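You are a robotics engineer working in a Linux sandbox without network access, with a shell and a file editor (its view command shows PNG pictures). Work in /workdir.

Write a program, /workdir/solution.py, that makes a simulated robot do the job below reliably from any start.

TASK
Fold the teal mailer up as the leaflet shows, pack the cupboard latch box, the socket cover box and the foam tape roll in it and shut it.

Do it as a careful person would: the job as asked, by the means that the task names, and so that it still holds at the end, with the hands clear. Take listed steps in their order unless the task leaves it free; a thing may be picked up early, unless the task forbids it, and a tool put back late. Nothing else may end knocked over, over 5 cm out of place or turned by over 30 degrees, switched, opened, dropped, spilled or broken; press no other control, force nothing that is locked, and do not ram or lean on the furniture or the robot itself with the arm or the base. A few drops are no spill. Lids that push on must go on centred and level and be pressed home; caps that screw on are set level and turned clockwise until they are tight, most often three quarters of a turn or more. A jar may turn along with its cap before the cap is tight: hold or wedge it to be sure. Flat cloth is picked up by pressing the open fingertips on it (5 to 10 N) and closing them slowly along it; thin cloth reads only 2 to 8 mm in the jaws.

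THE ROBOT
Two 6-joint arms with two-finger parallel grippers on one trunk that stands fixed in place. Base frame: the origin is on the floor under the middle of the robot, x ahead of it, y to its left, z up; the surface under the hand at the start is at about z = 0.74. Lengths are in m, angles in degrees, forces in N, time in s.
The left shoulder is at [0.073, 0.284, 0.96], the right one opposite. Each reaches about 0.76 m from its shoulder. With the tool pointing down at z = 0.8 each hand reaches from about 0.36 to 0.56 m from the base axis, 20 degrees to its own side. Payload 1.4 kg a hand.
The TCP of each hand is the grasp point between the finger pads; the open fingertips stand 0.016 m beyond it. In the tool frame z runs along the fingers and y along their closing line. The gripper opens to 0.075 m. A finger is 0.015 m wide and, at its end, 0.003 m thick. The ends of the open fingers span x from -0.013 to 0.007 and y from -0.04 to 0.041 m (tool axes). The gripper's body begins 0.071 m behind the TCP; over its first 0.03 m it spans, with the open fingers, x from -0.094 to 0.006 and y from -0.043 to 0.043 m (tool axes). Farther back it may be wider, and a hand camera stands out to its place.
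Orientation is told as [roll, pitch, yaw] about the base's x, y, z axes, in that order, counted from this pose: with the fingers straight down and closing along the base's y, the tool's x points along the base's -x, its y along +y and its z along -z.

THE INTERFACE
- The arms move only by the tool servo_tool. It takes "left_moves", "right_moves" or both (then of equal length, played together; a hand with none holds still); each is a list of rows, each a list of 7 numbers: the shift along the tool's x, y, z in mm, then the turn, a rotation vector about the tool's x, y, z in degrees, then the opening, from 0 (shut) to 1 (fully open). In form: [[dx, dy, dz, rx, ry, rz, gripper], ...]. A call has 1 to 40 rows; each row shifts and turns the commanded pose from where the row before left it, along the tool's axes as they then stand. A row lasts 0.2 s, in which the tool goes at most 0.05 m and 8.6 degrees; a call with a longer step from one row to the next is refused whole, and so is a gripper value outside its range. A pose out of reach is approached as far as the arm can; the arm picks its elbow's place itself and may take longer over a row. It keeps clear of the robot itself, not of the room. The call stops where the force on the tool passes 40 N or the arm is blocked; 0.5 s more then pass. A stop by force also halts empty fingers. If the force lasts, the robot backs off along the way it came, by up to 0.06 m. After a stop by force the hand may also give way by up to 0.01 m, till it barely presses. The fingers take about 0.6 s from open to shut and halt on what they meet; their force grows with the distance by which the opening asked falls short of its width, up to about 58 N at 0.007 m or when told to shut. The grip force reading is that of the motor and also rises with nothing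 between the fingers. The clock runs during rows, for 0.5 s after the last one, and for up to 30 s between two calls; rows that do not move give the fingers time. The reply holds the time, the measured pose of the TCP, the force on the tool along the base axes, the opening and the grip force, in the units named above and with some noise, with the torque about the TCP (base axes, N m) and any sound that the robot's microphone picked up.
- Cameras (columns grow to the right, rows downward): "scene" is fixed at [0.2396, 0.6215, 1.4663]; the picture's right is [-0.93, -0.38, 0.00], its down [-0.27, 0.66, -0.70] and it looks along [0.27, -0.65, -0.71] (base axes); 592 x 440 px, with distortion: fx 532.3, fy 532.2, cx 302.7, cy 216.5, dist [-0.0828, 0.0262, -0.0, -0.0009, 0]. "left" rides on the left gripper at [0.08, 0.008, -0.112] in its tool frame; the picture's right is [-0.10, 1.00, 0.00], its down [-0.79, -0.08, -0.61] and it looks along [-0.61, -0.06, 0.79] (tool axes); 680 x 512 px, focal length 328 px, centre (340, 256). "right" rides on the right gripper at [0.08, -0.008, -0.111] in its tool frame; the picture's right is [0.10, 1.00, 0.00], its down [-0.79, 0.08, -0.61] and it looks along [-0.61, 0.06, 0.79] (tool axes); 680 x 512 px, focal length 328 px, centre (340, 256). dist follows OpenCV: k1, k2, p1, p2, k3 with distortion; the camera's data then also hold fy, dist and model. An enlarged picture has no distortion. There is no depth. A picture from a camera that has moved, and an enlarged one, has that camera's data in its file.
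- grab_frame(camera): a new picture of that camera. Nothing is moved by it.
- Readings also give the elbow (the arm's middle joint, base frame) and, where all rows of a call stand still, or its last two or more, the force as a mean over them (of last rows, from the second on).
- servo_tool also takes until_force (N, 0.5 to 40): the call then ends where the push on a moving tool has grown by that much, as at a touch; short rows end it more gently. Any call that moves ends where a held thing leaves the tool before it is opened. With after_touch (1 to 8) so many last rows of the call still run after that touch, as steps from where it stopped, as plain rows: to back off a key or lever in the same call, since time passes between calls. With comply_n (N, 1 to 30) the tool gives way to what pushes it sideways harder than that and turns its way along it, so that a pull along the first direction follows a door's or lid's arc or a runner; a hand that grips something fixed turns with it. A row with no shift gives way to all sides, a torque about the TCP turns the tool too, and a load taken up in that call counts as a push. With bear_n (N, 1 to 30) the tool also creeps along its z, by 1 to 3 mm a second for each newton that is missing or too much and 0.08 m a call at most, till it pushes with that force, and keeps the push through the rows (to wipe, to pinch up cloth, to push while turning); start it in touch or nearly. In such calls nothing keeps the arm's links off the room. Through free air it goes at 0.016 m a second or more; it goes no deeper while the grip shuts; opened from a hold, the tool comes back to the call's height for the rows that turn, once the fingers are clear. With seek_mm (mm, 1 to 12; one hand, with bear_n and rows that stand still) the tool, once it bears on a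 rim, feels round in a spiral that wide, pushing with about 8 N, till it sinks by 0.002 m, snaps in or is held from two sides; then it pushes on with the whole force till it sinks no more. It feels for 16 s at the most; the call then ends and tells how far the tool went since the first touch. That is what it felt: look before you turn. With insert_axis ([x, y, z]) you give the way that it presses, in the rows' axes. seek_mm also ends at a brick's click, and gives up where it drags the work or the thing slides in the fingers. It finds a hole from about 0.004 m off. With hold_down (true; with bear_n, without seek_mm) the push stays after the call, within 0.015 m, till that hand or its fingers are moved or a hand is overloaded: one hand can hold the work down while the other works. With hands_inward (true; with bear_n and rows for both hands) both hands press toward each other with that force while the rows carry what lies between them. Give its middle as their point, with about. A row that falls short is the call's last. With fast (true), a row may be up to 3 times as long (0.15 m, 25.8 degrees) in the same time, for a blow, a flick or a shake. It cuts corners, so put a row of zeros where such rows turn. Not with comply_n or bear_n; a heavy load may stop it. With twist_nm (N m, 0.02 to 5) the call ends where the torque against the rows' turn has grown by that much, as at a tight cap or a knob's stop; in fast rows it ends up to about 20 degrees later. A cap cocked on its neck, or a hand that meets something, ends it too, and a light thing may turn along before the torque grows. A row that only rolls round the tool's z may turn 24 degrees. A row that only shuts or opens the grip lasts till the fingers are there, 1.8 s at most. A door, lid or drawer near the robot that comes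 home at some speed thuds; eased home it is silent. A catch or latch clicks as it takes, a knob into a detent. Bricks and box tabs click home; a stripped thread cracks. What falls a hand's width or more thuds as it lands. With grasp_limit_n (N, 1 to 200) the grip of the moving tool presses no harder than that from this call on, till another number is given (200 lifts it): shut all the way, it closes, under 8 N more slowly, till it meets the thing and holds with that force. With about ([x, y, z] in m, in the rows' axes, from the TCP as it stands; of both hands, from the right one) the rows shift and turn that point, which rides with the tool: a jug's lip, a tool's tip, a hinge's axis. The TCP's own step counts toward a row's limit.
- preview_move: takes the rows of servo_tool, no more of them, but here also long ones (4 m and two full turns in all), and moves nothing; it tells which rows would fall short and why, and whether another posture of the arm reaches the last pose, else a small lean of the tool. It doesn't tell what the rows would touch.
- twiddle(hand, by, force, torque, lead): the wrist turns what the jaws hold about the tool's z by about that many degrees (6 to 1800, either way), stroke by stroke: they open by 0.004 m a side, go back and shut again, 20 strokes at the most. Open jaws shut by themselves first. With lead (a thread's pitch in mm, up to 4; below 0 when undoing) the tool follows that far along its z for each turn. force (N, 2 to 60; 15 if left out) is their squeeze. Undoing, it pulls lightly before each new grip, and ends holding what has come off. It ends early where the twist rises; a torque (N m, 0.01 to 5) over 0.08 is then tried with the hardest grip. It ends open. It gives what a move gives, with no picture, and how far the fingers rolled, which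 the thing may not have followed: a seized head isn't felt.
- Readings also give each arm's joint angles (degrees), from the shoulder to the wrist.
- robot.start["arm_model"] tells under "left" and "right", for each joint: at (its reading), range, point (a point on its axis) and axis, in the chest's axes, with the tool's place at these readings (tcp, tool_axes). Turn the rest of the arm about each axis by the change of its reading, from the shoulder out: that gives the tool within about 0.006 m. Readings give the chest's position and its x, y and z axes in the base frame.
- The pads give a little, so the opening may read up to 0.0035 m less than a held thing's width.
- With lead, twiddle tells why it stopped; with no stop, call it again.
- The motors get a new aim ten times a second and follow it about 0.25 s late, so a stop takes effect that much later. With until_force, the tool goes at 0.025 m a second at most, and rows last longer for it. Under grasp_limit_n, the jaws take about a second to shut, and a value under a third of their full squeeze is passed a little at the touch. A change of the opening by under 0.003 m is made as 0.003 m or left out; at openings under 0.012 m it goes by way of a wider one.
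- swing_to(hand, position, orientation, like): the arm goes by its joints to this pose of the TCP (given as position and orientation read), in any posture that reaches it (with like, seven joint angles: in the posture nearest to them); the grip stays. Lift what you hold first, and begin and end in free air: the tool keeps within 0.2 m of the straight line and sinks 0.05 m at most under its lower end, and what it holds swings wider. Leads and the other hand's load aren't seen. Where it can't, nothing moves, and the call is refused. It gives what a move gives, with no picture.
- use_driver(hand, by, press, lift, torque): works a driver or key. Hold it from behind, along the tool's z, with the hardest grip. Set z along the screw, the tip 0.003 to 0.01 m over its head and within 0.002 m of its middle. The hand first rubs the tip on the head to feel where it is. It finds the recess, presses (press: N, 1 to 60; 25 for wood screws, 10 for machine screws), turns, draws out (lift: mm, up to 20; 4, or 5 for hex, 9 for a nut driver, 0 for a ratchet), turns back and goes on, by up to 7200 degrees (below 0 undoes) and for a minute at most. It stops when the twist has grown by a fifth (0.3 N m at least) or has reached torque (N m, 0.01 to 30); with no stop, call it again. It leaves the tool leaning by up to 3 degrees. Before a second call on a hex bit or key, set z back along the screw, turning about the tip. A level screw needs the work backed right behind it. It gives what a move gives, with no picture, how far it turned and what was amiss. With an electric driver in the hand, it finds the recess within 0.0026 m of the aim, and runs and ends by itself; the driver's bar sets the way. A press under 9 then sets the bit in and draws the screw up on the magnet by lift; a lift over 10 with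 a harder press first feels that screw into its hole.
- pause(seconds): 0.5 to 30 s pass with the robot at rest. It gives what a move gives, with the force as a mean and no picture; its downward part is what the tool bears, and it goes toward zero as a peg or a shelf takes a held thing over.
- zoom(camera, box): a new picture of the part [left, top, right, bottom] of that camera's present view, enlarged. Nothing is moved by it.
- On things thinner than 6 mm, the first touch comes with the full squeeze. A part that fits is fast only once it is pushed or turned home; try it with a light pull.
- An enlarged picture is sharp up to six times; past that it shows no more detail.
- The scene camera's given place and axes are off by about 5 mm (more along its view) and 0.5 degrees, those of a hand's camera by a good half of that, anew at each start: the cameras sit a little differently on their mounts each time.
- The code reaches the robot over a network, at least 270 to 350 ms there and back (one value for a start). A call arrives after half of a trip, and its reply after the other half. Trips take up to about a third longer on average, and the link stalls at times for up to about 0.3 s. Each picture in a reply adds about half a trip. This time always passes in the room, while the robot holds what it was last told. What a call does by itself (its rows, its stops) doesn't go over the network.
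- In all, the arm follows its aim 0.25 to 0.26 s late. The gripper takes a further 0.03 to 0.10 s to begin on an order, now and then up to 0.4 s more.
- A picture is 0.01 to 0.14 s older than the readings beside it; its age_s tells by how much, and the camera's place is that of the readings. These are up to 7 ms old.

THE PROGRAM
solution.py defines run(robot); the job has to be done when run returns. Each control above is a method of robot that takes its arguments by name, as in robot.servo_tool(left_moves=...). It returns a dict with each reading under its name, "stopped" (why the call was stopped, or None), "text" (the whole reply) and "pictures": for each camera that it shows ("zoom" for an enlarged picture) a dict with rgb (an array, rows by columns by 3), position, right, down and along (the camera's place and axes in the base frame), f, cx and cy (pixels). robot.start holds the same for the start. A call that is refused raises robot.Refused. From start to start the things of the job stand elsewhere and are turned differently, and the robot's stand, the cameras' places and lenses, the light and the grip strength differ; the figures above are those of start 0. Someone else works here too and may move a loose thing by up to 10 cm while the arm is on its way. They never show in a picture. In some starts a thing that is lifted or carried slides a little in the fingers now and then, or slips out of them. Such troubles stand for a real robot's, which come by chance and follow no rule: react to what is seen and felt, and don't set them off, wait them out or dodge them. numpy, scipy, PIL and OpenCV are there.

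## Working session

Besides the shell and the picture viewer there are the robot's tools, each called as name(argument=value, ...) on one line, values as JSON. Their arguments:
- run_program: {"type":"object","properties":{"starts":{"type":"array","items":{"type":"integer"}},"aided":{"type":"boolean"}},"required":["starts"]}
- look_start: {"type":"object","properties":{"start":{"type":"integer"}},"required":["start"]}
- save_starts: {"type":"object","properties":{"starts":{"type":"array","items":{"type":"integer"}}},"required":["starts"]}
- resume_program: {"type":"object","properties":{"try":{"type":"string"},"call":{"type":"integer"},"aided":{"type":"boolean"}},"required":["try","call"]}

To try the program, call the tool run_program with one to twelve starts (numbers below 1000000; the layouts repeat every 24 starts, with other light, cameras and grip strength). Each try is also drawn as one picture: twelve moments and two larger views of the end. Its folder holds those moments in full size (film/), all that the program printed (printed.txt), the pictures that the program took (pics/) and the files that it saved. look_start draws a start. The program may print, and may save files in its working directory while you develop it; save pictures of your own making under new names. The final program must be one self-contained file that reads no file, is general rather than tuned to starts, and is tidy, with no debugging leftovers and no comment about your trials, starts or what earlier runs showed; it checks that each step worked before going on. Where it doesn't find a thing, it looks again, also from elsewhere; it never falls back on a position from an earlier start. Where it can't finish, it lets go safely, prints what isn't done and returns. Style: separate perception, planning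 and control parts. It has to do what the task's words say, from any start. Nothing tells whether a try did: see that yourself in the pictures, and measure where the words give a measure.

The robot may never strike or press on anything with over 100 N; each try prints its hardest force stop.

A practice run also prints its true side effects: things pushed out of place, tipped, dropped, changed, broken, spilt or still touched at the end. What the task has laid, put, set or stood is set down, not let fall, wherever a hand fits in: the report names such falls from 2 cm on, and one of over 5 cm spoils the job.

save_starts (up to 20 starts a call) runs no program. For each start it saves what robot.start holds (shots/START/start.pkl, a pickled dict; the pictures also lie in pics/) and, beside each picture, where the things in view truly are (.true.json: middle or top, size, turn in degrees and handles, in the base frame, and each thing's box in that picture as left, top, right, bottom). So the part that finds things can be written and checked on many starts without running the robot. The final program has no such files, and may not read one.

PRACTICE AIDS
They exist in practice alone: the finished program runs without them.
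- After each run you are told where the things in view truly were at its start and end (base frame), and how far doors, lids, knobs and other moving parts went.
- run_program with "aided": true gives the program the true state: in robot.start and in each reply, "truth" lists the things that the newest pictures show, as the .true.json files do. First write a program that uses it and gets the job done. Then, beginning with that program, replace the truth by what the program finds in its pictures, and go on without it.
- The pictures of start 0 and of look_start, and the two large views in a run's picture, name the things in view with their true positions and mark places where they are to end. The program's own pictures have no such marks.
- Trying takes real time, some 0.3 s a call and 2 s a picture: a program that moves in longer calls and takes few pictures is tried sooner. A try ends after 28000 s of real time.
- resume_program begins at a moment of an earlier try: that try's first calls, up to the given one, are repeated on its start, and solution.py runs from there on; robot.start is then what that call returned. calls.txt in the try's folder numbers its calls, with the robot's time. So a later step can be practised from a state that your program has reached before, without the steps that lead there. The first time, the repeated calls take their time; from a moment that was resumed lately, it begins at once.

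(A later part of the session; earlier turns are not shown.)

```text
truly, parts that move: teal mailer left front ear turns from 90 (shut) to 0 (open) degrees: -0 at the start, -27.4 to 164.1 on the way, 90 at the end; teal mailer left outer wall turns from 90 (shut) to 0 (open) degrees: -0 at the start, -0 to 90.3 on the way, 89.6 at the end; teal mailer right lid wing turns from 90 (shut) to 0 (open) degrees: 0 at the start, -0.1 to 164.2 on the way, 97.5 at the end; teal mailer left wall top turns from 90 (shut) to 0 (open) degrees: 0 at the start, -0.1 to 89.6 on the way, 88.5 at the end; teal mailer right back ear turns from 90 (shut) to 0 (open) degrees: 0 at the start, -16.5 to 157.5 on the way, 89.5 at the end; teal mailer left inner wall turns from 90 (shut) to 0 (open) degrees: 0 at the start, 0 to 109.7 on the way, 90.9 at the end; teal mailer front wall turns from 90 (shut) to 0 (open) degrees: -0 at the start, -0 to 148.1 on the way, 89.3 at the end; teal mailer left back ear turns from 90 (shut) to 0 (open) degrees: 0 at the start, -16.5 to 164.9 on the way, 90 at the end
1191 DONE

start 89: the program ran to its end; ended at 1262 s after 826 calls; force stops 3, the hardest at 40 N; side effects: none; picture: runs/076_start89/film.png
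truly, at the start (base frame, m): teal mailer middle [0.455, -0.011, 0.741], turned 125.0 degrees; cupboard latch box middle [0.441, 0.298, 0.749], turned -16.0 degrees; teal mailer inside top [0.452, -0.013, 0.743], turned 125.0 degrees; socket cover box middle [0.23, -0.325, 0.748], turned -100.0 degrees; foam tape roll middle [0.525, -0.406, 0.748], turned 116.0 degrees; teal mailer right back ear middle [0.317, 0.032, 0.741], turned to 0.0 degrees (shut 90.0, open 0.0); teal mailer right lid wing middle [0.246, -0.023, 0.741], turned to 0.0 degrees (shut 90.0, open 0.0); teal mailer right wall top middle [0.358, 0.129, 0.741], turned to 0.0 degrees (shut 90.0, open 0.0); teal mailer right outer wall middle [0.381, 0.096, 0.741], turned to -0.0 degrees (shut 90.0, open 0.0); teal mailer right inner wall middle [0.336, 0.161, 0.741], turned to 0.0 degrees (shut 90.0, open 0.0); teal mailer lid middle [0.308, -0.113, 0.741], turned to -0.0 degrees (shut 90.0, open 0.0); teal mailer tuck flap middle [0.238, -0.162, 0.741], turned to -0.0 degrees (shut 90.0, open 0.0); teal mailer left lid wing middle [0.37, -0.202, 0.741], turned to 0.0 degrees (shut 90.0, open 0.0); teal mailer back wall middle [0.381, -0.062, 0.741], turned to -0.0 degrees (shut 90.0, open 0.0); teal mailer left back ear middle [0.447, -0.155, 0.741], turned to 0.0 degrees (shut 90.0, open 0.0); teal mailer right front ear middle [0.463, 0.134, 0.741], turned to -0.0 degrees (shut 90.0, open 0.0)
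truly, at the end (base frame, m): teal mailer middle [0.397, 0.002, 0.741], turned -88.0 degrees; cupboard latch box middle [0.4, -0.001, 0.752], turned -90.0 degrees; socket cover box middle [0.398, 0.007, 0.769], turned -88.0 degrees; foam tape roll middle [0.4, 0.003, 0.786], turned -152.0 degrees; teal mailer left wall top middle [0.394, 0.092, 0.814], turned to 91.6 degrees (shut 90.0, open 0.0); teal mailer right wall top middle [0.401, -0.088, 0.815], turned to 81.9 degrees (shut 90.0, open 0.0); teal mailer left outer wall middle [0.394, 0.096, 0.778], turned to 89.7 degrees (shut 90.0, open 0.0); teal mailer left front ear middle [0.364, 0.091, 0.777], turned to 90.0 degrees (shut 90.0, open 0.0); teal mailer right front ear middle [0.37, -0.089, 0.777], turned to 89.5 degrees (shut 90.0, open 0.0); teal mailer right outer wall middle [0.401, -0.091, 0.778], turned to 89.7 degrees (shut 90.0, open 0.0); teal mailer left inner wall middle [0.394, 0.089, 0.778], turned to 87.8 degrees (shut 90.0, open 0.0); teal mailer left lid wing middle [0.396, 0.08, 0.786], turned to 98.1 degrees (shut 90.0, open 0.0); teal mailer right inner wall middle [0.4, -0.084, 0.78], turned to 97.5 degrees (shut 90.0, open 0.0); teal mailer right lid wing middle [0.402, -0.076, 0.786], turned to 97.8 degrees (shut 90.0, open 0.0); teal mailer lid middle [0.398, 0.002, 0.813], turned to 90.5 degrees (shut 90.0, open 0.0); teal mailer tuck flap middle [0.346, 0.0, 0.779], turned to 89.2 degrees (shut 90.0, open 0.0)
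truly, parts that move: teal mailer right back ear turns from 90 (shut) to 0 (open) degrees: 0 at the start, -20.4 to 162.5 on the way, 89.5 at the end; teal mailer right lid wing turns from 90 (shut) to 0 (open) degrees: 0 at the start, -0.1 to 165.7 on the way, 97.8 at the end; teal mailer right wall top turns from 90 (shut) to 0 (open) degrees: 0 at the start, -0.6 to 82.3 on the way, 81.9 at the end; teal mailer right outer wall turns from 90 (shut) to 0 (open) degrees: -0 at the start, -0 to 90.2 on the way, 89.7 at the end; teal mailer right inner wall turns from 90 (shut) to 0 (open) degrees: 0 at the start, -0.4 to 110.7 on the way, 97.5 at the end; teal mailer lid turns from 90 (shut) to 0 (open) degrees: -0 at the start, -11.9 to 90.5 on the way, 90.5 at the end; teal mailer tuck flap turns from 90 (shut) to 0 (open) degrees: -0 at the start, -1.3 to 114.3 on the way, 89.2 at the end; teal mailer left lid wing turns from 90 (shut) to 0 (open) degrees: 0 at the start, 0 to 166.7 on the way, 98.1 at the end
502 TROUBLE 321 the mailer is not to be made out
758 TROUBLE 477 stopped in row 1 (right hand): the force on the tool passed its limit at 40 N
804 TROUBLE 507 stopped in row 1 (left hand): the force on the tool passed its limit at 40 N
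910 TROUBLE 580 stopped in row 8 (right hand): the force on the tool passed its limit at 40 N
1262 DONE

start 92: the program ran to its end; ended at 1173 s after 730 calls; force stops 0; side effects: none; picture: runs/076_start92/film.png
truly, at the start (base frame, m): teal mailer middle [0.362, -0.197, 0.741], turned -69.0 degrees; cupboard latch box middle [0.358, 0.239, 0.749], turned -91.0 degrees; teal mailer inside top [0.365, -0.196, 0.743], turned -69.0 degrees; socket cover box middle [0.318, -0.466, 0.748], turned -160.0 degrees; foam tape roll middle [0.447, -0.497, 0.748], turned -101.0 degrees; teal mailer left wall top middle [0.302, -0.038, 0.741], turned to 0.0 degrees (shut 90.0, open 0.0); teal mailer left inner wall middle [0.288, -0.002, 0.741], turned to 0.0 degrees (shut 90.0, open 0.0); teal mailer left outer wall middle [0.316, -0.076, 0.741], turned to -0.0 degrees (shut 90.0, open 0.0); teal mailer right front ear middle [0.319, -0.335, 0.741], turned to -0.0 degrees (shut 90.0, open 0.0); teal mailer left front ear middle [0.238, -0.122, 0.741], turned to -0.0 degrees (shut 90.0, open 0.0); teal mailer front wall middle [0.277, -0.229, 0.741], turned to -0.0 degrees (shut 90.0, open 0.0); teal mailer left back ear middle [0.405, -0.059, 0.741], turned to 0.0 degrees (shut 90.0, open 0.0); teal mailer right outer wall middle [0.408, -0.319, 0.741], turned to -0.0 degrees (shut 90.0, open 0.0); teal mailer right wall top middle [0.422, -0.356, 0.741], turned to 0.0 degrees (shut 90.0, open 0.0); teal mailer right inner wall middle [0.436, -0.393, 0.741], turned to 0.0 degrees (shut 90.0, open 0.0); teal mailer back wall middle [0.446, -0.165, 0.741], turned to -0.0 degrees (shut 90.0, open 0.0)
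truly, at the end (base frame, m): teal mailer middle [0.405, 0.003, 0.741], turned -89.0 degrees; cupboard latch box middle [0.406, 0.0, 0.752], turned 91.0 degrees; socket cover box middle [0.407, -0.001, 0.769], turned -88.0 degrees; foam tape roll middle [0.405, 0.002, 0.786], turned -10.0 degrees; teal mailer left wall top middle [0.404, 0.093, 0.814], turned to 92.8 degrees (shut 90.0, open 0.0); teal mailer right wall top middle [0.407, -0.088, 0.814], turned to 91.2 degrees (shut 90.0, open 0.0); teal mailer left front ear middle [0.373, 0.092, 0.777], turned to 90.0 degrees (shut 90.0, open 0.0); teal mailer left outer wall middle [0.403, 0.096, 0.778], turned to 89.7 degrees (shut 90.0, open 0.0); teal mailer right front ear middle [0.377, -0.088, 0.777], turned to 89.5 degrees (shut 90.0, open 0.0); teal mailer right outer wall middle [0.407, -0.091, 0.778], turned to 89.6 degrees (shut 90.0, open 0.0); teal mailer left lid wing middle [0.405, 0.082, 0.786], turned to 96.4 degrees (shut 90.0, open 0.0); teal mailer right inner wall middle [0.407, -0.084, 0.778], turned to 88.2 degrees (shut 90.0, open 0.0); teal mailer right lid wing middle [0.408, -0.075, 0.787], turned to 98.5 degrees (shut 90.0, open 0.0); teal mailer right back ear middle [0.436, -0.087, 0.776], turned to 89.5 degrees (shut 90.0, open 0.0); teal mailer lid middle [0.406, 0.003, 0.813], turned to 90.4 degrees (shut 90.0, open 0.0); teal mailer tuck flap middle [0.354, 0.002, 0.779], turned to 89.3 degrees (shut 90.0, open 0.0)
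truly, parts that move: teal mailer left wall top turns from 90 (shut) to 0 (open) degrees: 0 at the start, -0.2 to 94.2 on the way, 92.8 at the end; teal mailer left inner wall turns from 90 (shut) to 0 (open) degrees: 0 at the start, -0.2 to 106.5 on the way, 86.6 at the end; teal mailer left outer wall turns from 90 (shut) to 0 (open) degrees: -0 at the start, -0 to 90.3 on the way, 89.7 at the end; teal mailer right front ear turns from 90 (shut) to 0 (open) degrees: -0 at the start, -24.6 to 164.2 on the way, 89.5 at the end; teal mailer left front ear turns from 90 (shut) to 0 (open) degrees: -0 at the start, -24.6 to 166.2 on the way, 90 at the end; teal mailer front wall turns from 90 (shut) to 0 (open) degrees: -0 at the start, -0 to 147.1 on the way, 89.4 at the end; teal mailer left back ear turns from 90 (shut) to 0 (open) degrees: 0 at the start, -21.8 to 161.8 on the way, 90 at the end; teal mailer right outer wall turns from 90 (shut) to 0 (open) degrees: -0 at the start, -0 to 90.2 on the way, 89.6 at the end
1173 DONE

start 72: the program ran to its end; ended at 1170 s after 756 calls; force stops 0; side effects: none; picture: runs/076_start72/film.png
truly, at the start (base frame, m): teal mailer middle [0.33, -0.142, 0.741], turned -84.0 degrees; cupboard latch box middle [0.353, 0.232, 0.749], turned -51.0 degrees; teal mailer inside top [0.334, -0.141, 0.743], turned -84.0 degrees; socket cover box middle [0.511, -0.332, 0.748], turned -111.0 degrees; foam tape roll middle [0.357, -0.535, 0.748], turned -3.0 degrees; teal mailer left front ear middle [0.228, -0.039, 0.741], turned to -0.0 degrees (shut 90.0, open 0.0); teal mailer right front ear middle [0.254, -0.265, 0.741], turned to -0.0 degrees (shut 90.0, open 0.0); teal mailer left outer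 wall middle [0.315, -0.013, 0.741], turned to -0.0 degrees (shut 90.0, open 0.0); teal mailer left wall top middle [0.31, 0.027, 0.741], turned to 0.0 degrees (shut 90.0, open 0.0); teal mailer right outer wall middle [0.344, -0.271, 0.741], turned to -0.0 degrees (shut 90.0, open 0.0); teal mailer right wall top middle [0.349, -0.311, 0.741], turned to 0.0 degrees (shut 90.0, open 0.0); teal mailer left inner wall middle [0.306, 0.066, 0.741], turned to 0.0 degrees (shut 90.0, open 0.0); teal mailer right inner wall middle [0.353, -0.35, 0.741], turned to 0.0 degrees (shut 90.0, open 0.0); teal mailer front wall middle [0.24, -0.152, 0.741], turned to 0.0 degrees (shut 90.0, open 0.0); teal mailer left back ear middle [0.405, -0.019, 0.741], turned to 0.0 degrees (shut 90.0, open 0.0); teal mailer back wall middle [0.42, -0.132, 0.741], turned to -0.0 degrees (shut 90.0, open 0.0)
truly, at the end (base frame, m): teal mailer middle [0.399, -0.003, 0.741], turned -89.0 degrees; cupboard latch box middle [0.4, -0.011, 0.752], turned -88.0 degrees; socket cover box middle [0.399, -0.003, 0.769], turned -89.0 degrees; foam tape roll middle [0.401, 0.003, 0.786], turned 87.0 degrees; teal mailer right wall top middle [0.401, -0.094, 0.814], turned to 91.5 degrees (shut 90.0, open 0.0); teal mailer left wall top middle [0.397, 0.087, 0.815], turned to 89.9 degrees (shut 90.0, open 0.0); teal mailer right front ear middle [0.37, -0.094, 0.777], turned to 89.5 degrees (shut 90.0, open 0.0); teal mailer right outer wall middle [0.401, -0.097, 0.778], turned to 89.6 degrees (shut 90.0, open 0.0); teal mailer left front ear middle [0.367, 0.086, 0.777], turned to 90.0 degrees (shut 90.0, open 0.0); teal mailer left outer wall middle [0.397, 0.09, 0.778], turned to 89.7 degrees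 (shut 90.0, open 0.0); teal mailer right inner wall middle [0.401, -0.09, 0.778], turned to 87.9 degrees (shut 90.0, open 0.0); teal mailer right lid wing middle [0.402, -0.081, 0.787], turned to 98.8 degrees (shut 90.0, open 0.0); teal mailer left lid wing middle [0.399, 0.075, 0.787], turned to 98.1 degrees (shut 90.0, open 0.0); teal mailer lid middle [0.399, -0.003, 0.813], turned to 90.3 degrees (shut 90.0, open 0.0); teal mailer tuck flap middle [0.348, -0.004, 0.779], turned to 89.4 degrees (shut 90.0, open 0.0); teal mailer front wall middle [0.345, -0.005, 0.778], turned to 89.5 degrees (shut 90.0, open 0.0)
truly, parts that move: teal mailer left front ear turns from 90 (shut) to 0 (open) degrees: -0 at the start, -23 to 166.4 on the way, 90 at the end; teal mailer right front ear turns from 90 (shut) to 0 (open) degrees: -0 at the start, -23 to 164.3 on the way, 89.5 at the end; teal mailer left outer wall turns from 90 (shut) to 0 (open) degrees: -0 at the start, -0 to 90.4 on the way, 89.7 at the end; teal mailer left wall top turns from 90 (shut) to 0 (open) degrees: 0 at the start, 0 to 91.3 on the way, 89.9 at the end; teal mailer right outer wall turns from 90 (shut) to 0 (open) degrees: -0 at the start, -0 to 90.3 on the way, 89.6 at the end; teal mailer right wall top turns from 90 (shut) to 0 (open) degrees: 0 at the start, -0.1 to 94.4 on the way, 91.5 at the end; teal mailer left inner wall turns from 90 (shut) to 0 (open) degrees: 0 at the start, 0 to 110.5 on the way, 89.5 at the end; teal mailer right inner wall turns from 90 (shut) to 0 (open) degrees: 0 at the start, 0 to 103.2 on the way, 87.9 at the end
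1170 DONE

start 75: the program ran to its end; ended at 1160 s after 761 calls; force stops 0; side effects: none; picture: runs/076_start75/film.png
truly, at the start (base frame, m): teal mailer middle [0.455, -0.051, 0.741], turned 109.0 degrees; cupboard latch box middle [0.381, 0.282, 0.749], turned -12.0 degrees; teal mailer inside top [0.451, -0.052, 0.743], turned 109.0 degrees; socket cover box middle [0.377, -0.461, 0.748], turned -81.0 degrees; foam tape roll middle [0.276, -0.324, 0.748], turned 126.0 degrees; teal mailer right lid wing middle [0.251, -0.006, 0.741], turned to 0.0 degrees (shut 90.0, open 0.0); teal mailer right back ear middle [0.334, 0.028, 0.741], turned to 0.0 degrees (shut 90.0, open 0.0); teal mailer left lid wing middle [0.322, -0.212, 0.741], turned to 0.0 degrees (shut 90.0, open 0.0); teal mailer right wall top middle [0.4, 0.11, 0.741], turned to 0.0 degrees (shut 90.0, open 0.0); teal mailer right outer wall middle [0.413, 0.072, 0.741], turned to -0.0 degrees (shut 90.0, open 0.0); teal mailer right inner wall middle [0.387, 0.147, 0.741], turned to 0.0 degrees (shut 90.0, open 0.0); teal mailer left back ear middle [0.408, -0.188, 0.741], turned to 0.0 degrees (shut 90.0, open 0.0); teal mailer lid middle [0.285, -0.109, 0.741], turned to -0.0 degrees (shut 90.0, open 0.0); teal mailer back wall middle [0.369, -0.08, 0.741], turned to -0.0 degrees (shut 90.0, open 0.0); teal mailer tuck flap middle [0.205, -0.137, 0.741], turned to -0.0 degrees (shut 90.0, open 0.0); teal mailer left wall top middle [0.51, -0.211, 0.741], turned to 0.0 degrees (shut 90.0, open 0.0)
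truly, at the end (base frame, m): teal mailer middle [0.393, 0.004, 0.741], turned -89.0 degrees; socket cover box middle [0.393, 0.003, 0.769], turned 89.0 degrees; foam tape roll middle [0.394, 0.004, 0.786], turned -173.0 degrees; teal mailer left wall top middle [0.392, 0.094, 0.814], turned to 92.2 degrees (shut 90.0, open 0.0); teal mailer right wall top middle [0.394, -0.086, 0.815], turned to 89.3 degrees (shut 90.0, open 0.0); teal mailer left outer wall middle [0.392, 0.098, 0.778], turned to 89.7 degrees (shut 90.0, open 0.0); teal mailer left front ear middle [0.362, 0.094, 0.777], turned to 90.0 degrees (shut 90.0, open 0.0); teal mailer right front ear middle [0.364, -0.086, 0.777], turned to 89.5 degrees (shut 90.0, open 0.0); teal mailer left lid wing middle [0.394, 0.083, 0.787], turned to 96.6 degrees (shut 90.0, open 0.0); teal mailer right outer wall middle [0.394, -0.089, 0.778], turned to 89.6 degrees (shut 90.0, open 0.0); teal mailer right inner wall middle [0.394, -0.082, 0.779], turned to 90.1 degrees (shut 90.0, open 0.0); teal mailer right lid wing middle [0.395, -0.074, 0.787], turned to 97.2 degrees (shut 90.0, open 0.0); teal mailer lid middle [0.393, 0.004, 0.814], turned to 90.1 degrees (shut 90.0, open 0.0); teal mailer tuck flap middle [0.342, 0.004, 0.78], turned to 89.6 degrees (shut 90.0, open 0.0); teal mailer front wall middle [0.339, 0.004, 0.778], turned to 89.3 degrees (shut 90.0, open 0.0); teal mailer back wall middle [0.446, 0.005, 0.778], turned to 91.0 degrees (shut 90.0, open 0.0)
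truly, parts that move: teal mailer right lid wing turns from 90 (shut) to 0 (open) degrees: 0 at the start, -3.8 to 165.1 on the way, 97.2 at the end; teal mailer right back ear turns from 90 (shut) to 0 (open) degrees: 0 at the start, -22.6 to 158.6 on the way, 89.5 at the end; teal mailer left lid wing turns from 90 (shut) to 0 (open) degrees: 0 at the start, 0 to 165.6 on the way, 96.6 at the end; teal mailer right wall top turns from 90 (shut) to 0 (open) degrees: 0 at the start, -0.1 to 91.2 on the way, 89.3 at the end; teal mailer right outer wall turns from 90 (shut) to 0 (open) degrees: -0 at the start, -0 to 90.3 on the way, 89.6 at the end; teal mailer right inner wall turns from 90 (shut) to 0 (open) degrees: 0 at the start, -0.1 to 110.5 on the way, 90.1 at the end; teal mailer left back ear turns from 90 (shut) to 0 (open) degrees: 0 at the start, -22.6 to 159.2 on the way, 90 at the end; teal mailer lid turns from 90 (shut) to 0 (open) degrees: -0 at the start, -9.3 to 90.1 on the way, 90.1 at the end
1160 DONE

start 79: the program ran to its end; ended at 1149 s after 735 calls; force stops 0; side effects: none; picture: runs/076_start79/film.png
truly, at the start (base frame, m): teal mailer middle [0.429, -0.135, 0.741], turned -151.0 degrees; cupboard latch box middle [0.437, 0.241, 0.749], turned -150.0 degrees; teal mailer inside top [0.431, -0.138, 0.743], turned -151.0 degrees; socket cover box middle [0.269, -0.389, 0.748], turned -3.0 degrees; foam tape roll middle [0.451, -0.472, 0.748], turned -57.0 degrees; teal mailer right front ear middle [0.286, -0.112, 0.741], turned to -0.0 degrees (shut 90.0, open 0.0); teal mailer right back ear middle [0.372, -0.268, 0.741], turned to 0.0 degrees (shut 90.0, open 0.0); teal mailer right inner wall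 middle [0.246, -0.236, 0.741], turned to 0.0 degrees (shut 90.0, open 0.0); teal mailer front wall middle [0.385, -0.056, 0.741], turned to 0.0 degrees (shut 90.0, open 0.0); teal mailer right lid wing middle [0.42, -0.344, 0.741], turned to 0.0 degrees (shut 90.0, open 0.0); teal mailer right wall top middle [0.28, -0.217, 0.741], turned to 0.0 degrees (shut 90.0, open 0.0); teal mailer right outer wall middle [0.315, -0.198, 0.741], turned to -0.0 degrees (shut 90.0, open 0.0); teal mailer left front ear middle [0.486, -0.002, 0.741], turned to -0.0 degrees (shut 90.0, open 0.0); teal mailer back wall middle [0.473, -0.214, 0.741], turned to -0.0 degrees (shut 90.0, open 0.0); teal mailer lid middle [0.516, -0.292, 0.741], turned to -0.0 degrees (shut 90.0, open 0.0); teal mailer tuck flap middle [0.557, -0.366, 0.741], turned to -0.0 degrees (shut 90.0, open 0.0)
truly, at the end (base frame, m): teal mailer middle [0.4, 0.005, 0.741], turned -88.0 degrees; cupboard latch box middle [0.401, 0.004, 0.752], turned 91.0 degrees; socket cover box middle [0.401, 0.008, 0.769], turned 91.0 degrees; foam tape roll middle [0.399, 0.003, 0.786], turned 35.0 degrees; teal mailer left wall top middle [0.397, 0.095, 0.815], turned to 89.0 degrees (shut 90.0, open 0.0); teal mailer right wall top middle [0.403, -0.085, 0.815], turned to 90.2 degrees (shut 90.0, open 0.0); teal mailer left front ear middle [0.367, 0.094, 0.777], turned to 89.5 degrees (shut 90.0, open 0.0); teal mailer left outer wall middle [0.397, 0.099, 0.778], turned to 89.6 degrees (shut 90.0, open 0.0); teal mailer left lid wing middle [0.399, 0.083, 0.787], turned to 98.2 degrees (shut 90.0, open 0.0); teal mailer right front ear middle [0.372, -0.086, 0.777], turned to 89.5 degrees (shut 90.0, open 0.0);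 teal mailer right outer wall middle [0.403, -0.088, 0.778], turned to 89.6 degrees (shut 90.0, open 0.0); teal mailer right inner wall middle [0.403, -0.081, 0.779], turned to 89.3 degrees (shut 90.0, open 0.0); teal mailer right lid wing middle [0.404, -0.072, 0.787], turned to 99.0 degrees (shut 90.0, open 0.0); teal mailer lid middle [0.4, 0.005, 0.814], turned to 90.0 degrees (shut 90.0, open 0.0); teal mailer tuck flap middle [0.349, 0.004, 0.78], turned to 89.7 degrees (shut 90.0, open 0.0); teal mailer front wall middle [0.346, 0.004, 0.778], turned to 89.3 degrees (shut 90.0, open 0.0)
truly, parts that move: teal mailer right front ear turns from 90 (shut) to 0 (open) degrees: -0 at the start, -18.6 to 163.3 on the way, 89.5 at the end; teal mailer right back ear turns from 90 (shut) to 0 (open) degrees: 0 at the start, -19.6 to 160 on the way, 89.5 at the end; teal mailer right inner wall turns from 90 (shut) to 0 (open) degrees: 0 at the start, -0.1 to 111 on the way, 89.3 at the end; teal mailer front wall turns from 90 (shut) to 0 (open) degrees: 0 at the start, 0 to 144.9 on the way, 89.3 at the end; teal mailer right lid wing turns from 90 (shut) to 0 (open) degrees: 0 at the start, 0 to 167 on the way, 99 at the end; teal mailer right wall top turns from 90 (shut) to 0 (open) degrees: 0 at the start, -0.1 to 91.3 on the way, 90.2 at the end; teal mailer right outer wall turns from 90 (shut) to 0 (open) degrees: -0 at the start, -0.7 to 90.3 on the way, 89.6 at the end; teal mailer left front ear turns from 90 (shut) to 0 (open) degrees: -0 at the start, -18.6 to 161.5 on the way, 89.5 at the end
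1149 DONE

start 83: the program ran to its end; ended at 1310 s after 790 calls; force stops 1, the hardest at 40 N; side effects: none; picture: runs/076_start83/film.png
truly, at the start (base frame, m): teal mailer middle [0.332, -0.097, 0.741], turned -94.0 degrees; cupboard latch box middle [0.489, 0.179, 0.749], turned -131.0 degrees; teal mailer inside top [0.336, -0.098, 0.743], turned -94.0 degrees; socket cover box middle [0.398, -0.442, 0.748], turned 116.0 degrees; foam tape roll middle [0.598, -0.276, 0.748], turned 161.0 degrees; teal mailer left front ear middle [0.251, 0.022, 0.741], turned to -0.0 degrees (shut 90.0, open 0.0); teal mailer right wall top middle [0.321, -0.267, 0.741], turned to 0.0 degrees (shut 90.0, open 0.0); teal mailer right inner wall middle [0.318, -0.306, 0.741], turned to 0.0 degrees (shut 90.0, open 0.0); teal mailer right outer wall middle [0.323, -0.227, 0.741], turned to -0.0 degrees (shut 90.0, open 0.0); teal mailer left outer wall middle [0.341, 0.032, 0.741], turned to -0.0 degrees (shut 90.0, open 0.0); teal mailer left wall top middle [0.343, 0.072, 0.741], turned to 0.0 degrees (shut 90.0, open 0.0); teal mailer right back ear middle [0.413, -0.217, 0.741], turned to 0.0 degrees (shut 90.0, open 0.0); teal mailer left inner wall middle [0.346, 0.111, 0.741], turned to 0.0 degrees (shut 90.0, open 0.0); teal mailer right front ear middle [0.236, -0.205, 0.741], turned to -0.0 degrees (shut 90.0, open 0.0); teal mailer front wall middle [0.242, -0.091, 0.741], turned to -0.0 degrees (shut 90.0, open 0.0); teal mailer left back ear middle [0.429, 0.01, 0.741], turned to 0.0 degrees (shut 90.0, open 0.0)
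truly, at the end (base frame, m): teal mailer middle [0.397, -0.004, 0.741], turned -90.0 degrees; socket cover box middle [0.394, -0.007, 0.769], turned -88.0 degrees; foam tape roll middle [0.393, -0.003, 0.786], turned 72.0 degrees; teal mailer right wall top middle [0.397, -0.095, 0.814], turned to 92.8 degrees (shut 90.0, open 0.0); teal mailer left wall top middle [0.397, 0.086, 0.814], turned to 91.6 degrees (shut 90.0, open 0.0); teal mailer right outer wall middle [0.397, -0.098, 0.778], turned to 89.6 degrees (shut 90.0, open 0.0); teal mailer right inner wall middle [0.397, -0.091, 0.778], turned to 86.7 degrees (shut 90.0, open 0.0); teal mailer left outer wall middle [0.397, 0.089, 0.778], turned to 89.7 degrees (shut 90.0, open 0.0); teal mailer left front ear middle [0.366, 0.085, 0.777], turned to 90.0 degrees (shut 90.0, open 0.0); teal mailer right lid wing middle [0.397, -0.082, 0.789], turned to 98.5 degrees (shut 90.0, open 0.0); teal mailer left lid wing middle [0.397, 0.073, 0.789], turned to 99.3 degrees (shut 90.0, open 0.0); teal mailer lid middle [0.397, -0.004, 0.816], turned to 87.7 degrees (shut 90.0, open 0.0); teal mailer tuck flap middle [0.345, -0.004, 0.784], turned to 91.9 degrees (shut 90.0, open 0.0); teal mailer front wall middle [0.342, -0.004, 0.778], turned to 89.5 degrees (shut 90.0, open 0.0); teal mailer back wall middle [0.45, -0.004, 0.778], turned to 90.8 degrees (shut 90.0, open 0.0)
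truly, parts that move: teal mailer left front ear turns from 90 (shut) to 0 (open) degrees: -0 at the start, -26.7 to 164.9 on the way, 90 at the end; teal mailer right wall top turns from 90 (shut) to 0 (open) degrees: 0 at the start, -0.2 to 94.1 on the way, 92.8 at the end; teal mailer right inner wall turns from 90 (shut) to 0 (open) degrees: 0 at the start, -0.2 to 111.8 on the way, 86.7 at the end; teal mailer right outer wall turns from 90 (shut) to 0 (open) degrees: -0 at the start, -0 to 90.3 on the way, 89.6 at the end; teal mailer left outer wall turns from 90 (shut) to 0 (open) degrees: -0 at the start, -0 to 90.4 on the way, 89.7 at the end; teal mailer left wall top turns from 90 (shut) to 0 (open) degrees: 0 at the start, -0.1 to 92.4 on the way, 91.6 at the end; teal mailer right back ear turns from 90 (shut) to 0 (open) degrees: 0 at the start, -21.2 to 156.4 on the way, 89.5 at the end; teal mailer left inner wall turns from 90 (shut) to 0 (open) degrees: 0 at the start, 0 to 109.6 on the way, 87.8 at the end
533 TROUBLE 314 the mailer is not to be made out
764 TROUBLE 442 stopped in row 1 (right hand): the force on the tool passed its limit at 40 N
1310 DONE

start 87: the program ran to its end; ended at 1204 s after 806 calls; force stops 0; side effects: none; picture: runs/076_start87/film.png
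truly, at the start (base frame, m): teal mailer middle [0.385, 0.077, 0.741], turned -90.0 degrees; cupboard latch box middle [0.397, 0.43, 0.749], turned -92.0 degrees; teal mailer inside top [0.389, 0.077, 0.743], turned -90.0 degrees; socket cover box middle [0.492, -0.209, 0.748], turned 85.0 degrees; foam tape roll middle [0.298, -0.207, 0.748], turned 57.0 degrees; teal mailer right front ear middle [0.297, -0.037, 0.741], turned to -0.0 degrees (shut 90.0, open 0.0); teal mailer right wall top middle [0.386, -0.093, 0.741], turned to 0.0 degrees (shut 90.0, open 0.0); teal mailer right outer wall middle [0.386, -0.053, 0.741], turned to -0.0 degrees (shut 90.0, open 0.0); teal mailer right inner wall middle [0.386, -0.132, 0.741], turned to 0.0 degrees (shut 90.0, open 0.0); teal mailer right back ear middle [0.475, -0.037, 0.741], turned to 0.0 degrees (shut 90.0, open 0.0); teal mailer front wall middle [0.295, 0.077, 0.741], turned to -0.0 degrees (shut 90.0, open 0.0); teal mailer left front ear middle [0.296, 0.191, 0.741], turned to -0.0 degrees (shut 90.0, open 0.0); teal mailer back wall middle [0.476, 0.077, 0.741], turned to -0.0 degrees (shut 90.0, open 0.0); teal mailer left outer wall middle [0.385, 0.207, 0.741], turned to -0.0 degrees (shut 90.0, open 0.0); teal mailer left wall top middle [0.385, 0.247, 0.741], turned to 0.0 degrees (shut 90.0, open 0.0); teal mailer right lid wing middle [0.564, -0.031, 0.741], turned to 0.0 degrees (shut 90.0, open 0.0)
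truly, at the end (base frame, m): teal mailer middle [0.39, 0.0, 0.741], turned -89.0 degrees; cupboard latch box middle [0.392, -0.004, 0.752], turned 91.0 degrees; socket cover box middle [0.389, 0.003, 0.769], turned 89.0 degrees; foam tape roll middle [0.39, 0.0, 0.786], turned 147.0 degrees; teal mailer left wall top middle [0.389, 0.09, 0.814], turned to 90.5 degrees (shut 90.0, open 0.0); teal mailer right wall top middle [0.391, -0.09, 0.815], turned to 89.3 degrees (shut 90.0, open 0.0); teal mailer left outer wall middle [0.389, 0.094, 0.778], turned to 89.6 degrees (shut 90.0, open 0.0); teal mailer left front ear middle [0.359, 0.09, 0.777], turned to 90.0 degrees (shut 90.0, open 0.0); teal mailer right outer wall middle [0.391, -0.094, 0.778], turned to 89.6 degrees (shut 90.0, open 0.0); teal mailer left lid wing middle [0.39, 0.078, 0.788], turned to 98.7 degrees (shut 90.0, open 0.0); teal mailer right inner wall middle [0.391, -0.086, 0.779], turned to 90.1 degrees (shut 90.0, open 0.0); teal mailer right lid wing middle [0.392, -0.078, 0.788], turned to 98.4 degrees (shut 90.0, open 0.0); teal mailer lid middle [0.39, 0.0, 0.815], turned to 89.0 degrees (shut 90.0, open 0.0); teal mailer tuck flap middle [0.339, -0.001, 0.782], turned to 90.6 degrees (shut 90.0, open 0.0); teal mailer front wall middle [0.336, -0.001, 0.778], turned to 89.4 degrees (shut 90.0, open 0.0); teal mailer back wall middle [0.443, 0.001, 0.778], turned to 90.9 degrees (shut 90.0, open 0.0)
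truly, parts that move: teal mailer right front ear turns from 90 (shut) to 0 (open) degrees: -0 at the start, -25 to 163.8 on the way, 89.5 at the end; teal mailer right wall top turns from 90 (shut) to 0 (open) degrees: 0 at the start, -0.1 to 92.6 on the way, 89.3 at the end; teal mailer right outer wall turns from 90 (shut) to 0 (open) degrees: -0 at the start, -0 to 90.4 on the way, 89.6 at the end; teal mailer right inner wall turns from 90 (shut) to 0 (open) degrees: 0 at the start, -0.1 to 109.2 on the way, 90.1 at the end; teal mailer right back ear turns from 90 (shut) to 0 (open) degrees: 0 at the start, -19.7 to 157.7 on the way, 89.5 at the end; teal mailer front wall turns from 90 (shut) to 0 (open) degrees: -0 at the start, -0 to 147.3 on the way, 89.4 at the end; teal mailer left front ear turns from 90 (shut) to 0 (open) degrees: -0 at the start, -25 to 165.1 on the way, 90 at the end; teal mailer back wall turns from 90 (shut) to 0 (open) degrees: -0 at the start, -0 to 145 on the way, 90.9 at the end
1204 DONE

start 91: the program ran to its end; ended at 1329 s after 839 calls; force stops 1, the hardest at 40 N; side effects: none; picture: runs/076_start91/film.png
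truly, at the start (base frame, m): teal mailer middle [0.366, -0.061, 0.741], turned -89.0 degrees; cupboard latch box middle [0.443, 0.407, 0.749], turned 26.0 degrees; teal mailer inside top [0.37, -0.061, 0.743], turned -89.0 degrees; socket cover box middle [0.634, -0.245, 0.748], turned -51.0 degrees; foam tape roll middle [0.496, -0.354, 0.748], turned -69.0 degrees; teal mailer right wall top middle [0.369, -0.231, 0.741], turned to 0.0 degrees (shut 90.0, open 0.0); teal mailer left wall top middle [0.363, 0.109, 0.741], turned to 0.0 degrees (shut 90.0, open 0.0); teal mailer right outer wall middle [0.368, -0.191, 0.741], turned to -0.0 degrees (shut 90.0, open 0.0); teal mailer left inner wall middle [0.363, 0.148, 0.741], turned to 0.0 degrees (shut 90.0, open 0.0); teal mailer right inner wall middle [0.37, -0.27, 0.741], turned to 0.0 degrees (shut 90.0, open 0.0); teal mailer left outer wall middle [0.364, 0.069, 0.741], turned to -0.0 degrees (shut 90.0, open 0.0); teal mailer right front ear middle [0.279, -0.177, 0.741], turned to -0.0 degrees (shut 90.0, open 0.0); teal mailer left front ear middle [0.275, 0.051, 0.741], turned to -0.0 degrees (shut 90.0, open 0.0); teal mailer right back ear middle [0.457, -0.173, 0.741], turned to 0.0 degrees (shut 90.0, open 0.0); teal mailer left back ear middle [0.453, 0.054, 0.741], turned to 0.0 degrees (shut 90.0, open 0.0); teal mailer front wall middle [0.276, -0.063, 0.741], turned to -0.0 degrees (shut 90.0, open 0.0)
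truly, at the end (base frame, m): teal mailer middle [0.407, 0.001, 0.741], turned -89.0 degrees; socket cover box middle [0.407, -0.002, 0.769], turned 91.0 degrees; foam tape roll middle [0.405, -0.001, 0.786], turned 23.0 degrees; teal mailer left wall top middle [0.405, 0.091, 0.815], turned to 89.1 degrees (shut 90.0, open 0.0); teal mailer right wall top middle [0.409, -0.089, 0.814], turned to 91.3 degrees (shut 90.0, open 0.0); teal mailer right front ear middle [0.379, -0.09, 0.777], turned to 89.5 degrees (shut 90.0, open 0.0); teal mailer left front ear middle [0.374, 0.09, 0.777], turned to 90.0 degrees (shut 90.0, open 0.0); teal mailer right outer wall middle [0.409, -0.093, 0.778], turned to 89.6 degrees (shut 90.0, open 0.0); teal mailer left outer wall middle [0.405, 0.094, 0.778], turned to 89.7 degrees (shut 90.0, open 0.0); teal mailer right inner wall middle [0.409, -0.086, 0.778], turned to 88.1 degrees (shut 90.0, open 0.0); teal mailer left inner wall middle [0.405, 0.087, 0.779], turned to 90.4 degrees (shut 90.0, open 0.0); teal mailer left lid wing middle [0.407, 0.079, 0.786], turned to 97.8 degrees (shut 90.0, open 0.0); teal mailer right lid wing middle [0.411, -0.077, 0.786], turned to 98.6 degrees (shut 90.0, open 0.0); teal mailer lid middle [0.407, 0.001, 0.812], turned to 91.4 degrees (shut 90.0, open 0.0); teal mailer front wall middle [0.352, -0.001, 0.778], turned to 89.4 degrees (shut 90.0, open 0.0); teal mailer tuck flap middle [0.355, -0.001, 0.777], turned to 88.2 degrees (shut 90.0, open 0.0)
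truly, parts that move: teal mailer right wall top turns from 90 (shut) to 0 (open) degrees: 0 at the start, -0.2 to 93.1 on the way, 91.3 at the end; teal mailer left wall top turns from 90 (shut) to 0 (open) degrees: 0 at the start, -0.1 to 90.6 on the way, 89.1 at the end; teal mailer right outer wall turns from 90 (shut) to 0 (open) degrees: -0 at the start, -0 to 89.8 on the way, 89.6 at the end; teal mailer left inner wall turns from 90 (shut) to 0 (open) degrees: 0 at the start, 0 to 110.6 on the way, 90.4 at the end; teal mailer right inner wall turns from 90 (shut) to 0 (open) degrees: 0 at the start, -0.2 to 106.9 on the way, 88.1 at the end; teal mailer left outer wall turns from 90 (shut) to 0 (open) degrees: -0 at the start, -0 to 90.3 on the way, 89.7 at the end; teal mailer right front ear turns from 90 (shut) to 0 (open) degrees: -0 at the start, -19.8 to 161.1 on the way, 89.5 at the end; teal mailer left front ear turns from 90 (shut) to 0 (open) degrees: -0 at the start, -19.8 to 165.5 on the way, 90 at the end
309 TROUBLE 212 stopped in row 10 (right hand): the force on the tool passed its limit at 40 N
1329 DONE

start 95: the program ran to its end; ended at 1301 s after 812 calls; force stops 1, the hardest at 40 N; side effects: none; picture: runs/076_start95/film.png
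truly, at the start (base frame, m): teal mailer middle [0.397, -0.02, 0.741], turned -88.0 degrees; cupboard latch box middle [0.389, 0.371, 0.749], turned -125.0 degrees; teal mailer inside top [0.401, -0.02, 0.743], turned -88.0 degrees; socket cover box middle [0.255, -0.246, 0.748], turned 110.0 degrees; foam tape roll middle [0.523, -0.362, 0.748], turned 160.0 degrees; teal mailer left front ear middle [0.305, 0.091, 0.741], turned to -0.0 degrees (shut 90.0, open 0.0); teal mailer left outer wall middle [0.393, 0.109, 0.741], turned to -0.0 degrees (shut 90.0, open 0.0); teal mailer left wall top middle [0.392, 0.149, 0.741], turned to 0.0 degrees (shut 90.0, open 0.0); teal mailer left inner wall middle [0.391, 0.188, 0.741], turned to 0.0 degrees (shut 90.0, open 0.0); teal mailer right front ear middle [0.312, -0.137, 0.741], turned to -0.0 degrees (shut 90.0, open 0.0); teal mailer front wall middle [0.307, -0.023, 0.741], turned to 0.0 degrees (shut 90.0, open 0.0); teal mailer right outer wall middle [0.402, -0.15, 0.741], turned to -0.0 degrees (shut 90.0, open 0.0); teal mailer right wall top middle [0.403, -0.19, 0.741], turned to 0.0 degrees (shut 90.0, open 0.0); teal mailer left back ear middle [0.483, 0.096, 0.741], turned to 0.0 degrees (shut 90.0, open 0.0); teal mailer right inner wall middle [0.404, -0.229, 0.741], turned to 0.0 degrees (shut 90.0, open 0.0); teal mailer back wall middle [0.488, -0.018, 0.741], turned to -0.0 degrees (shut 90.0, open 0.0)
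truly, at the end (base frame, m): teal mailer middle [0.395, 0.001, 0.741], turned -88.0 degrees; cupboard latch box middle [0.394, -0.002, 0.752], turned 92.0 degrees; socket cover box middle [0.396, 0.005, 0.769], turned 92.0 degrees; foam tape roll middle [0.396, 0.005, 0.786], turned -112.0 degrees; teal mailer left wall top middle [0.392, 0.091, 0.815], turned to 89.9 degrees (shut 90.0, open 0.0); teal mailer right wall top middle [0.397, -0.09, 0.815], turned to 88.9 degrees (shut 90.0, open 0.0); teal mailer right front ear middle [0.367, -0.09, 0.777], turned to 89.8 degrees (shut 90.0, open 0.0); teal mailer right outer wall middle [0.397, -0.093, 0.778], turned to 89.6 degrees (shut 90.0, open 0.0); teal mailer left outer wall middle [0.392, 0.094, 0.778], turned to 89.6 degrees (shut 90.0, open 0.0); teal mailer left front ear middle [0.361, 0.09, 0.777], turned to 90.0 degrees (shut 90.0, open 0.0); teal mailer right inner wall middle [0.397, -0.086, 0.779], turned to 90.5 degrees (shut 90.0, open 0.0); teal mailer left inner wall middle [0.392, 0.087, 0.779], turned to 89.6 degrees (shut 90.0, open 0.0); teal mailer left lid wing middle [0.393, 0.08, 0.787], turned to 96.1 degrees (shut 90.0, open 0.0); teal mailer right lid wing middle [0.398, -0.077, 0.788], turned to 98.7 degrees (shut 90.0, open 0.0); teal mailer right back ear middle [0.427, -0.088, 0.776], turned to 89.7 degrees (shut 90.0, open 0.0); teal mailer lid middle [0.395, 0.001, 0.814], turned to 89.3 degrees (shut 90.0, open 0.0)
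truly, parts that move: teal mailer left front ear turns from 90 (shut) to 0 (open) degrees: -0 at the start, -23.6 to 165.7 on the way, 90 at the end; teal mailer left outer wall turns from 90 (shut) to 0 (open) degrees: -0 at the start, -0 to 90.4 on the way, 89.6 at the end; teal mailer left wall top turns from 90 (shut) to 0 (open) degrees: 0 at the start, -0.1 to 91.1 on the way, 89.9 at the end; teal mailer left inner wall turns from 90 (shut) to 0 (open) degrees: 0 at the start, -0.1 to 111.4 on the way, 89.6 at the end; teal mailer right front ear turns from 90 (shut) to 0 (open) degrees: -0 at the start, -23.6 to 163.8 on the way, 89.8 at the end; teal mailer front wall turns from 90 (shut) to 0 (open) degrees: 0 at the start, 0 to 146.8 on the way, 89.4 at the end; teal mailer right outer wall turns from 90 (shut) to 0 (open) degrees: -0 at the start, -0 to 90.3 on the way, 89.6 at the end; teal mailer right wall top turns from 90 (shut) to 0 (open) degrees: 0 at the start, 0 to 90.2 on the way, 88.9 at the end
302 TROUBLE 206 stopped in row 28 (left hand): the force on the tool passed its limit at 40 N
1301 DONE
```

```bash
cd /workdir; wc -l src/*.py; ls; ls runs | tail -15; cat dev/build.py
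```

```text
   277 src/ctl.py
   174 src/geo.py
   915 src/job.py
   171 src/model.py
   314 src/moves.py
   176 src/plan.py
   137 src/push.py
   454 src/see.py
  2618 total
__pycache__
dev
pics
runs
shots
solution.py
src
src_old
start0
075_start60
075_start62
075_start65
076_start26
076_start72
076_start75
076_start76
076_start79
076_start83
076_start86
076_start87
076_start89
076_start91
076_start92
076_start95
"""python3 dev/build.py exp.py [RUNPREFIX:k ...]"""
import sys,glob,pickle,base64,py_compile,os,zlib
ck=''
if len(sys.argv)>2:
    cks=[]
    for spec in sys.argv[2:]:
        run,k=spec.split(':')
        for f in sorted(glob.glob(f'runs/{run}/ck_{k}.pkl') or glob.glob(f'runs/{run}*/ck_{k}.pkl')):
            c=pickle.load(open(f,'rb')); cks.append(c); print(f.split('/')[1],'call',c['n'])
    ck=base64.b64encode(zlib.compress(pickle.dumps(cks))).decode()
src=''.join(open(f'src/{n}.py').read() for n in ('geo','model','see','plan','moves','push','ctl','job') if os.path.exists(f'src/{n}.py'))
if sys.argv[1]!='final': src+=f'CKPT={ck!r}\n'+open('dev/wrap.py').read()+open('dev/'+sys.argv[1]).read()
open('solution.py','w').write(src); py_compile.compile('solution.py',doraise=True)
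```

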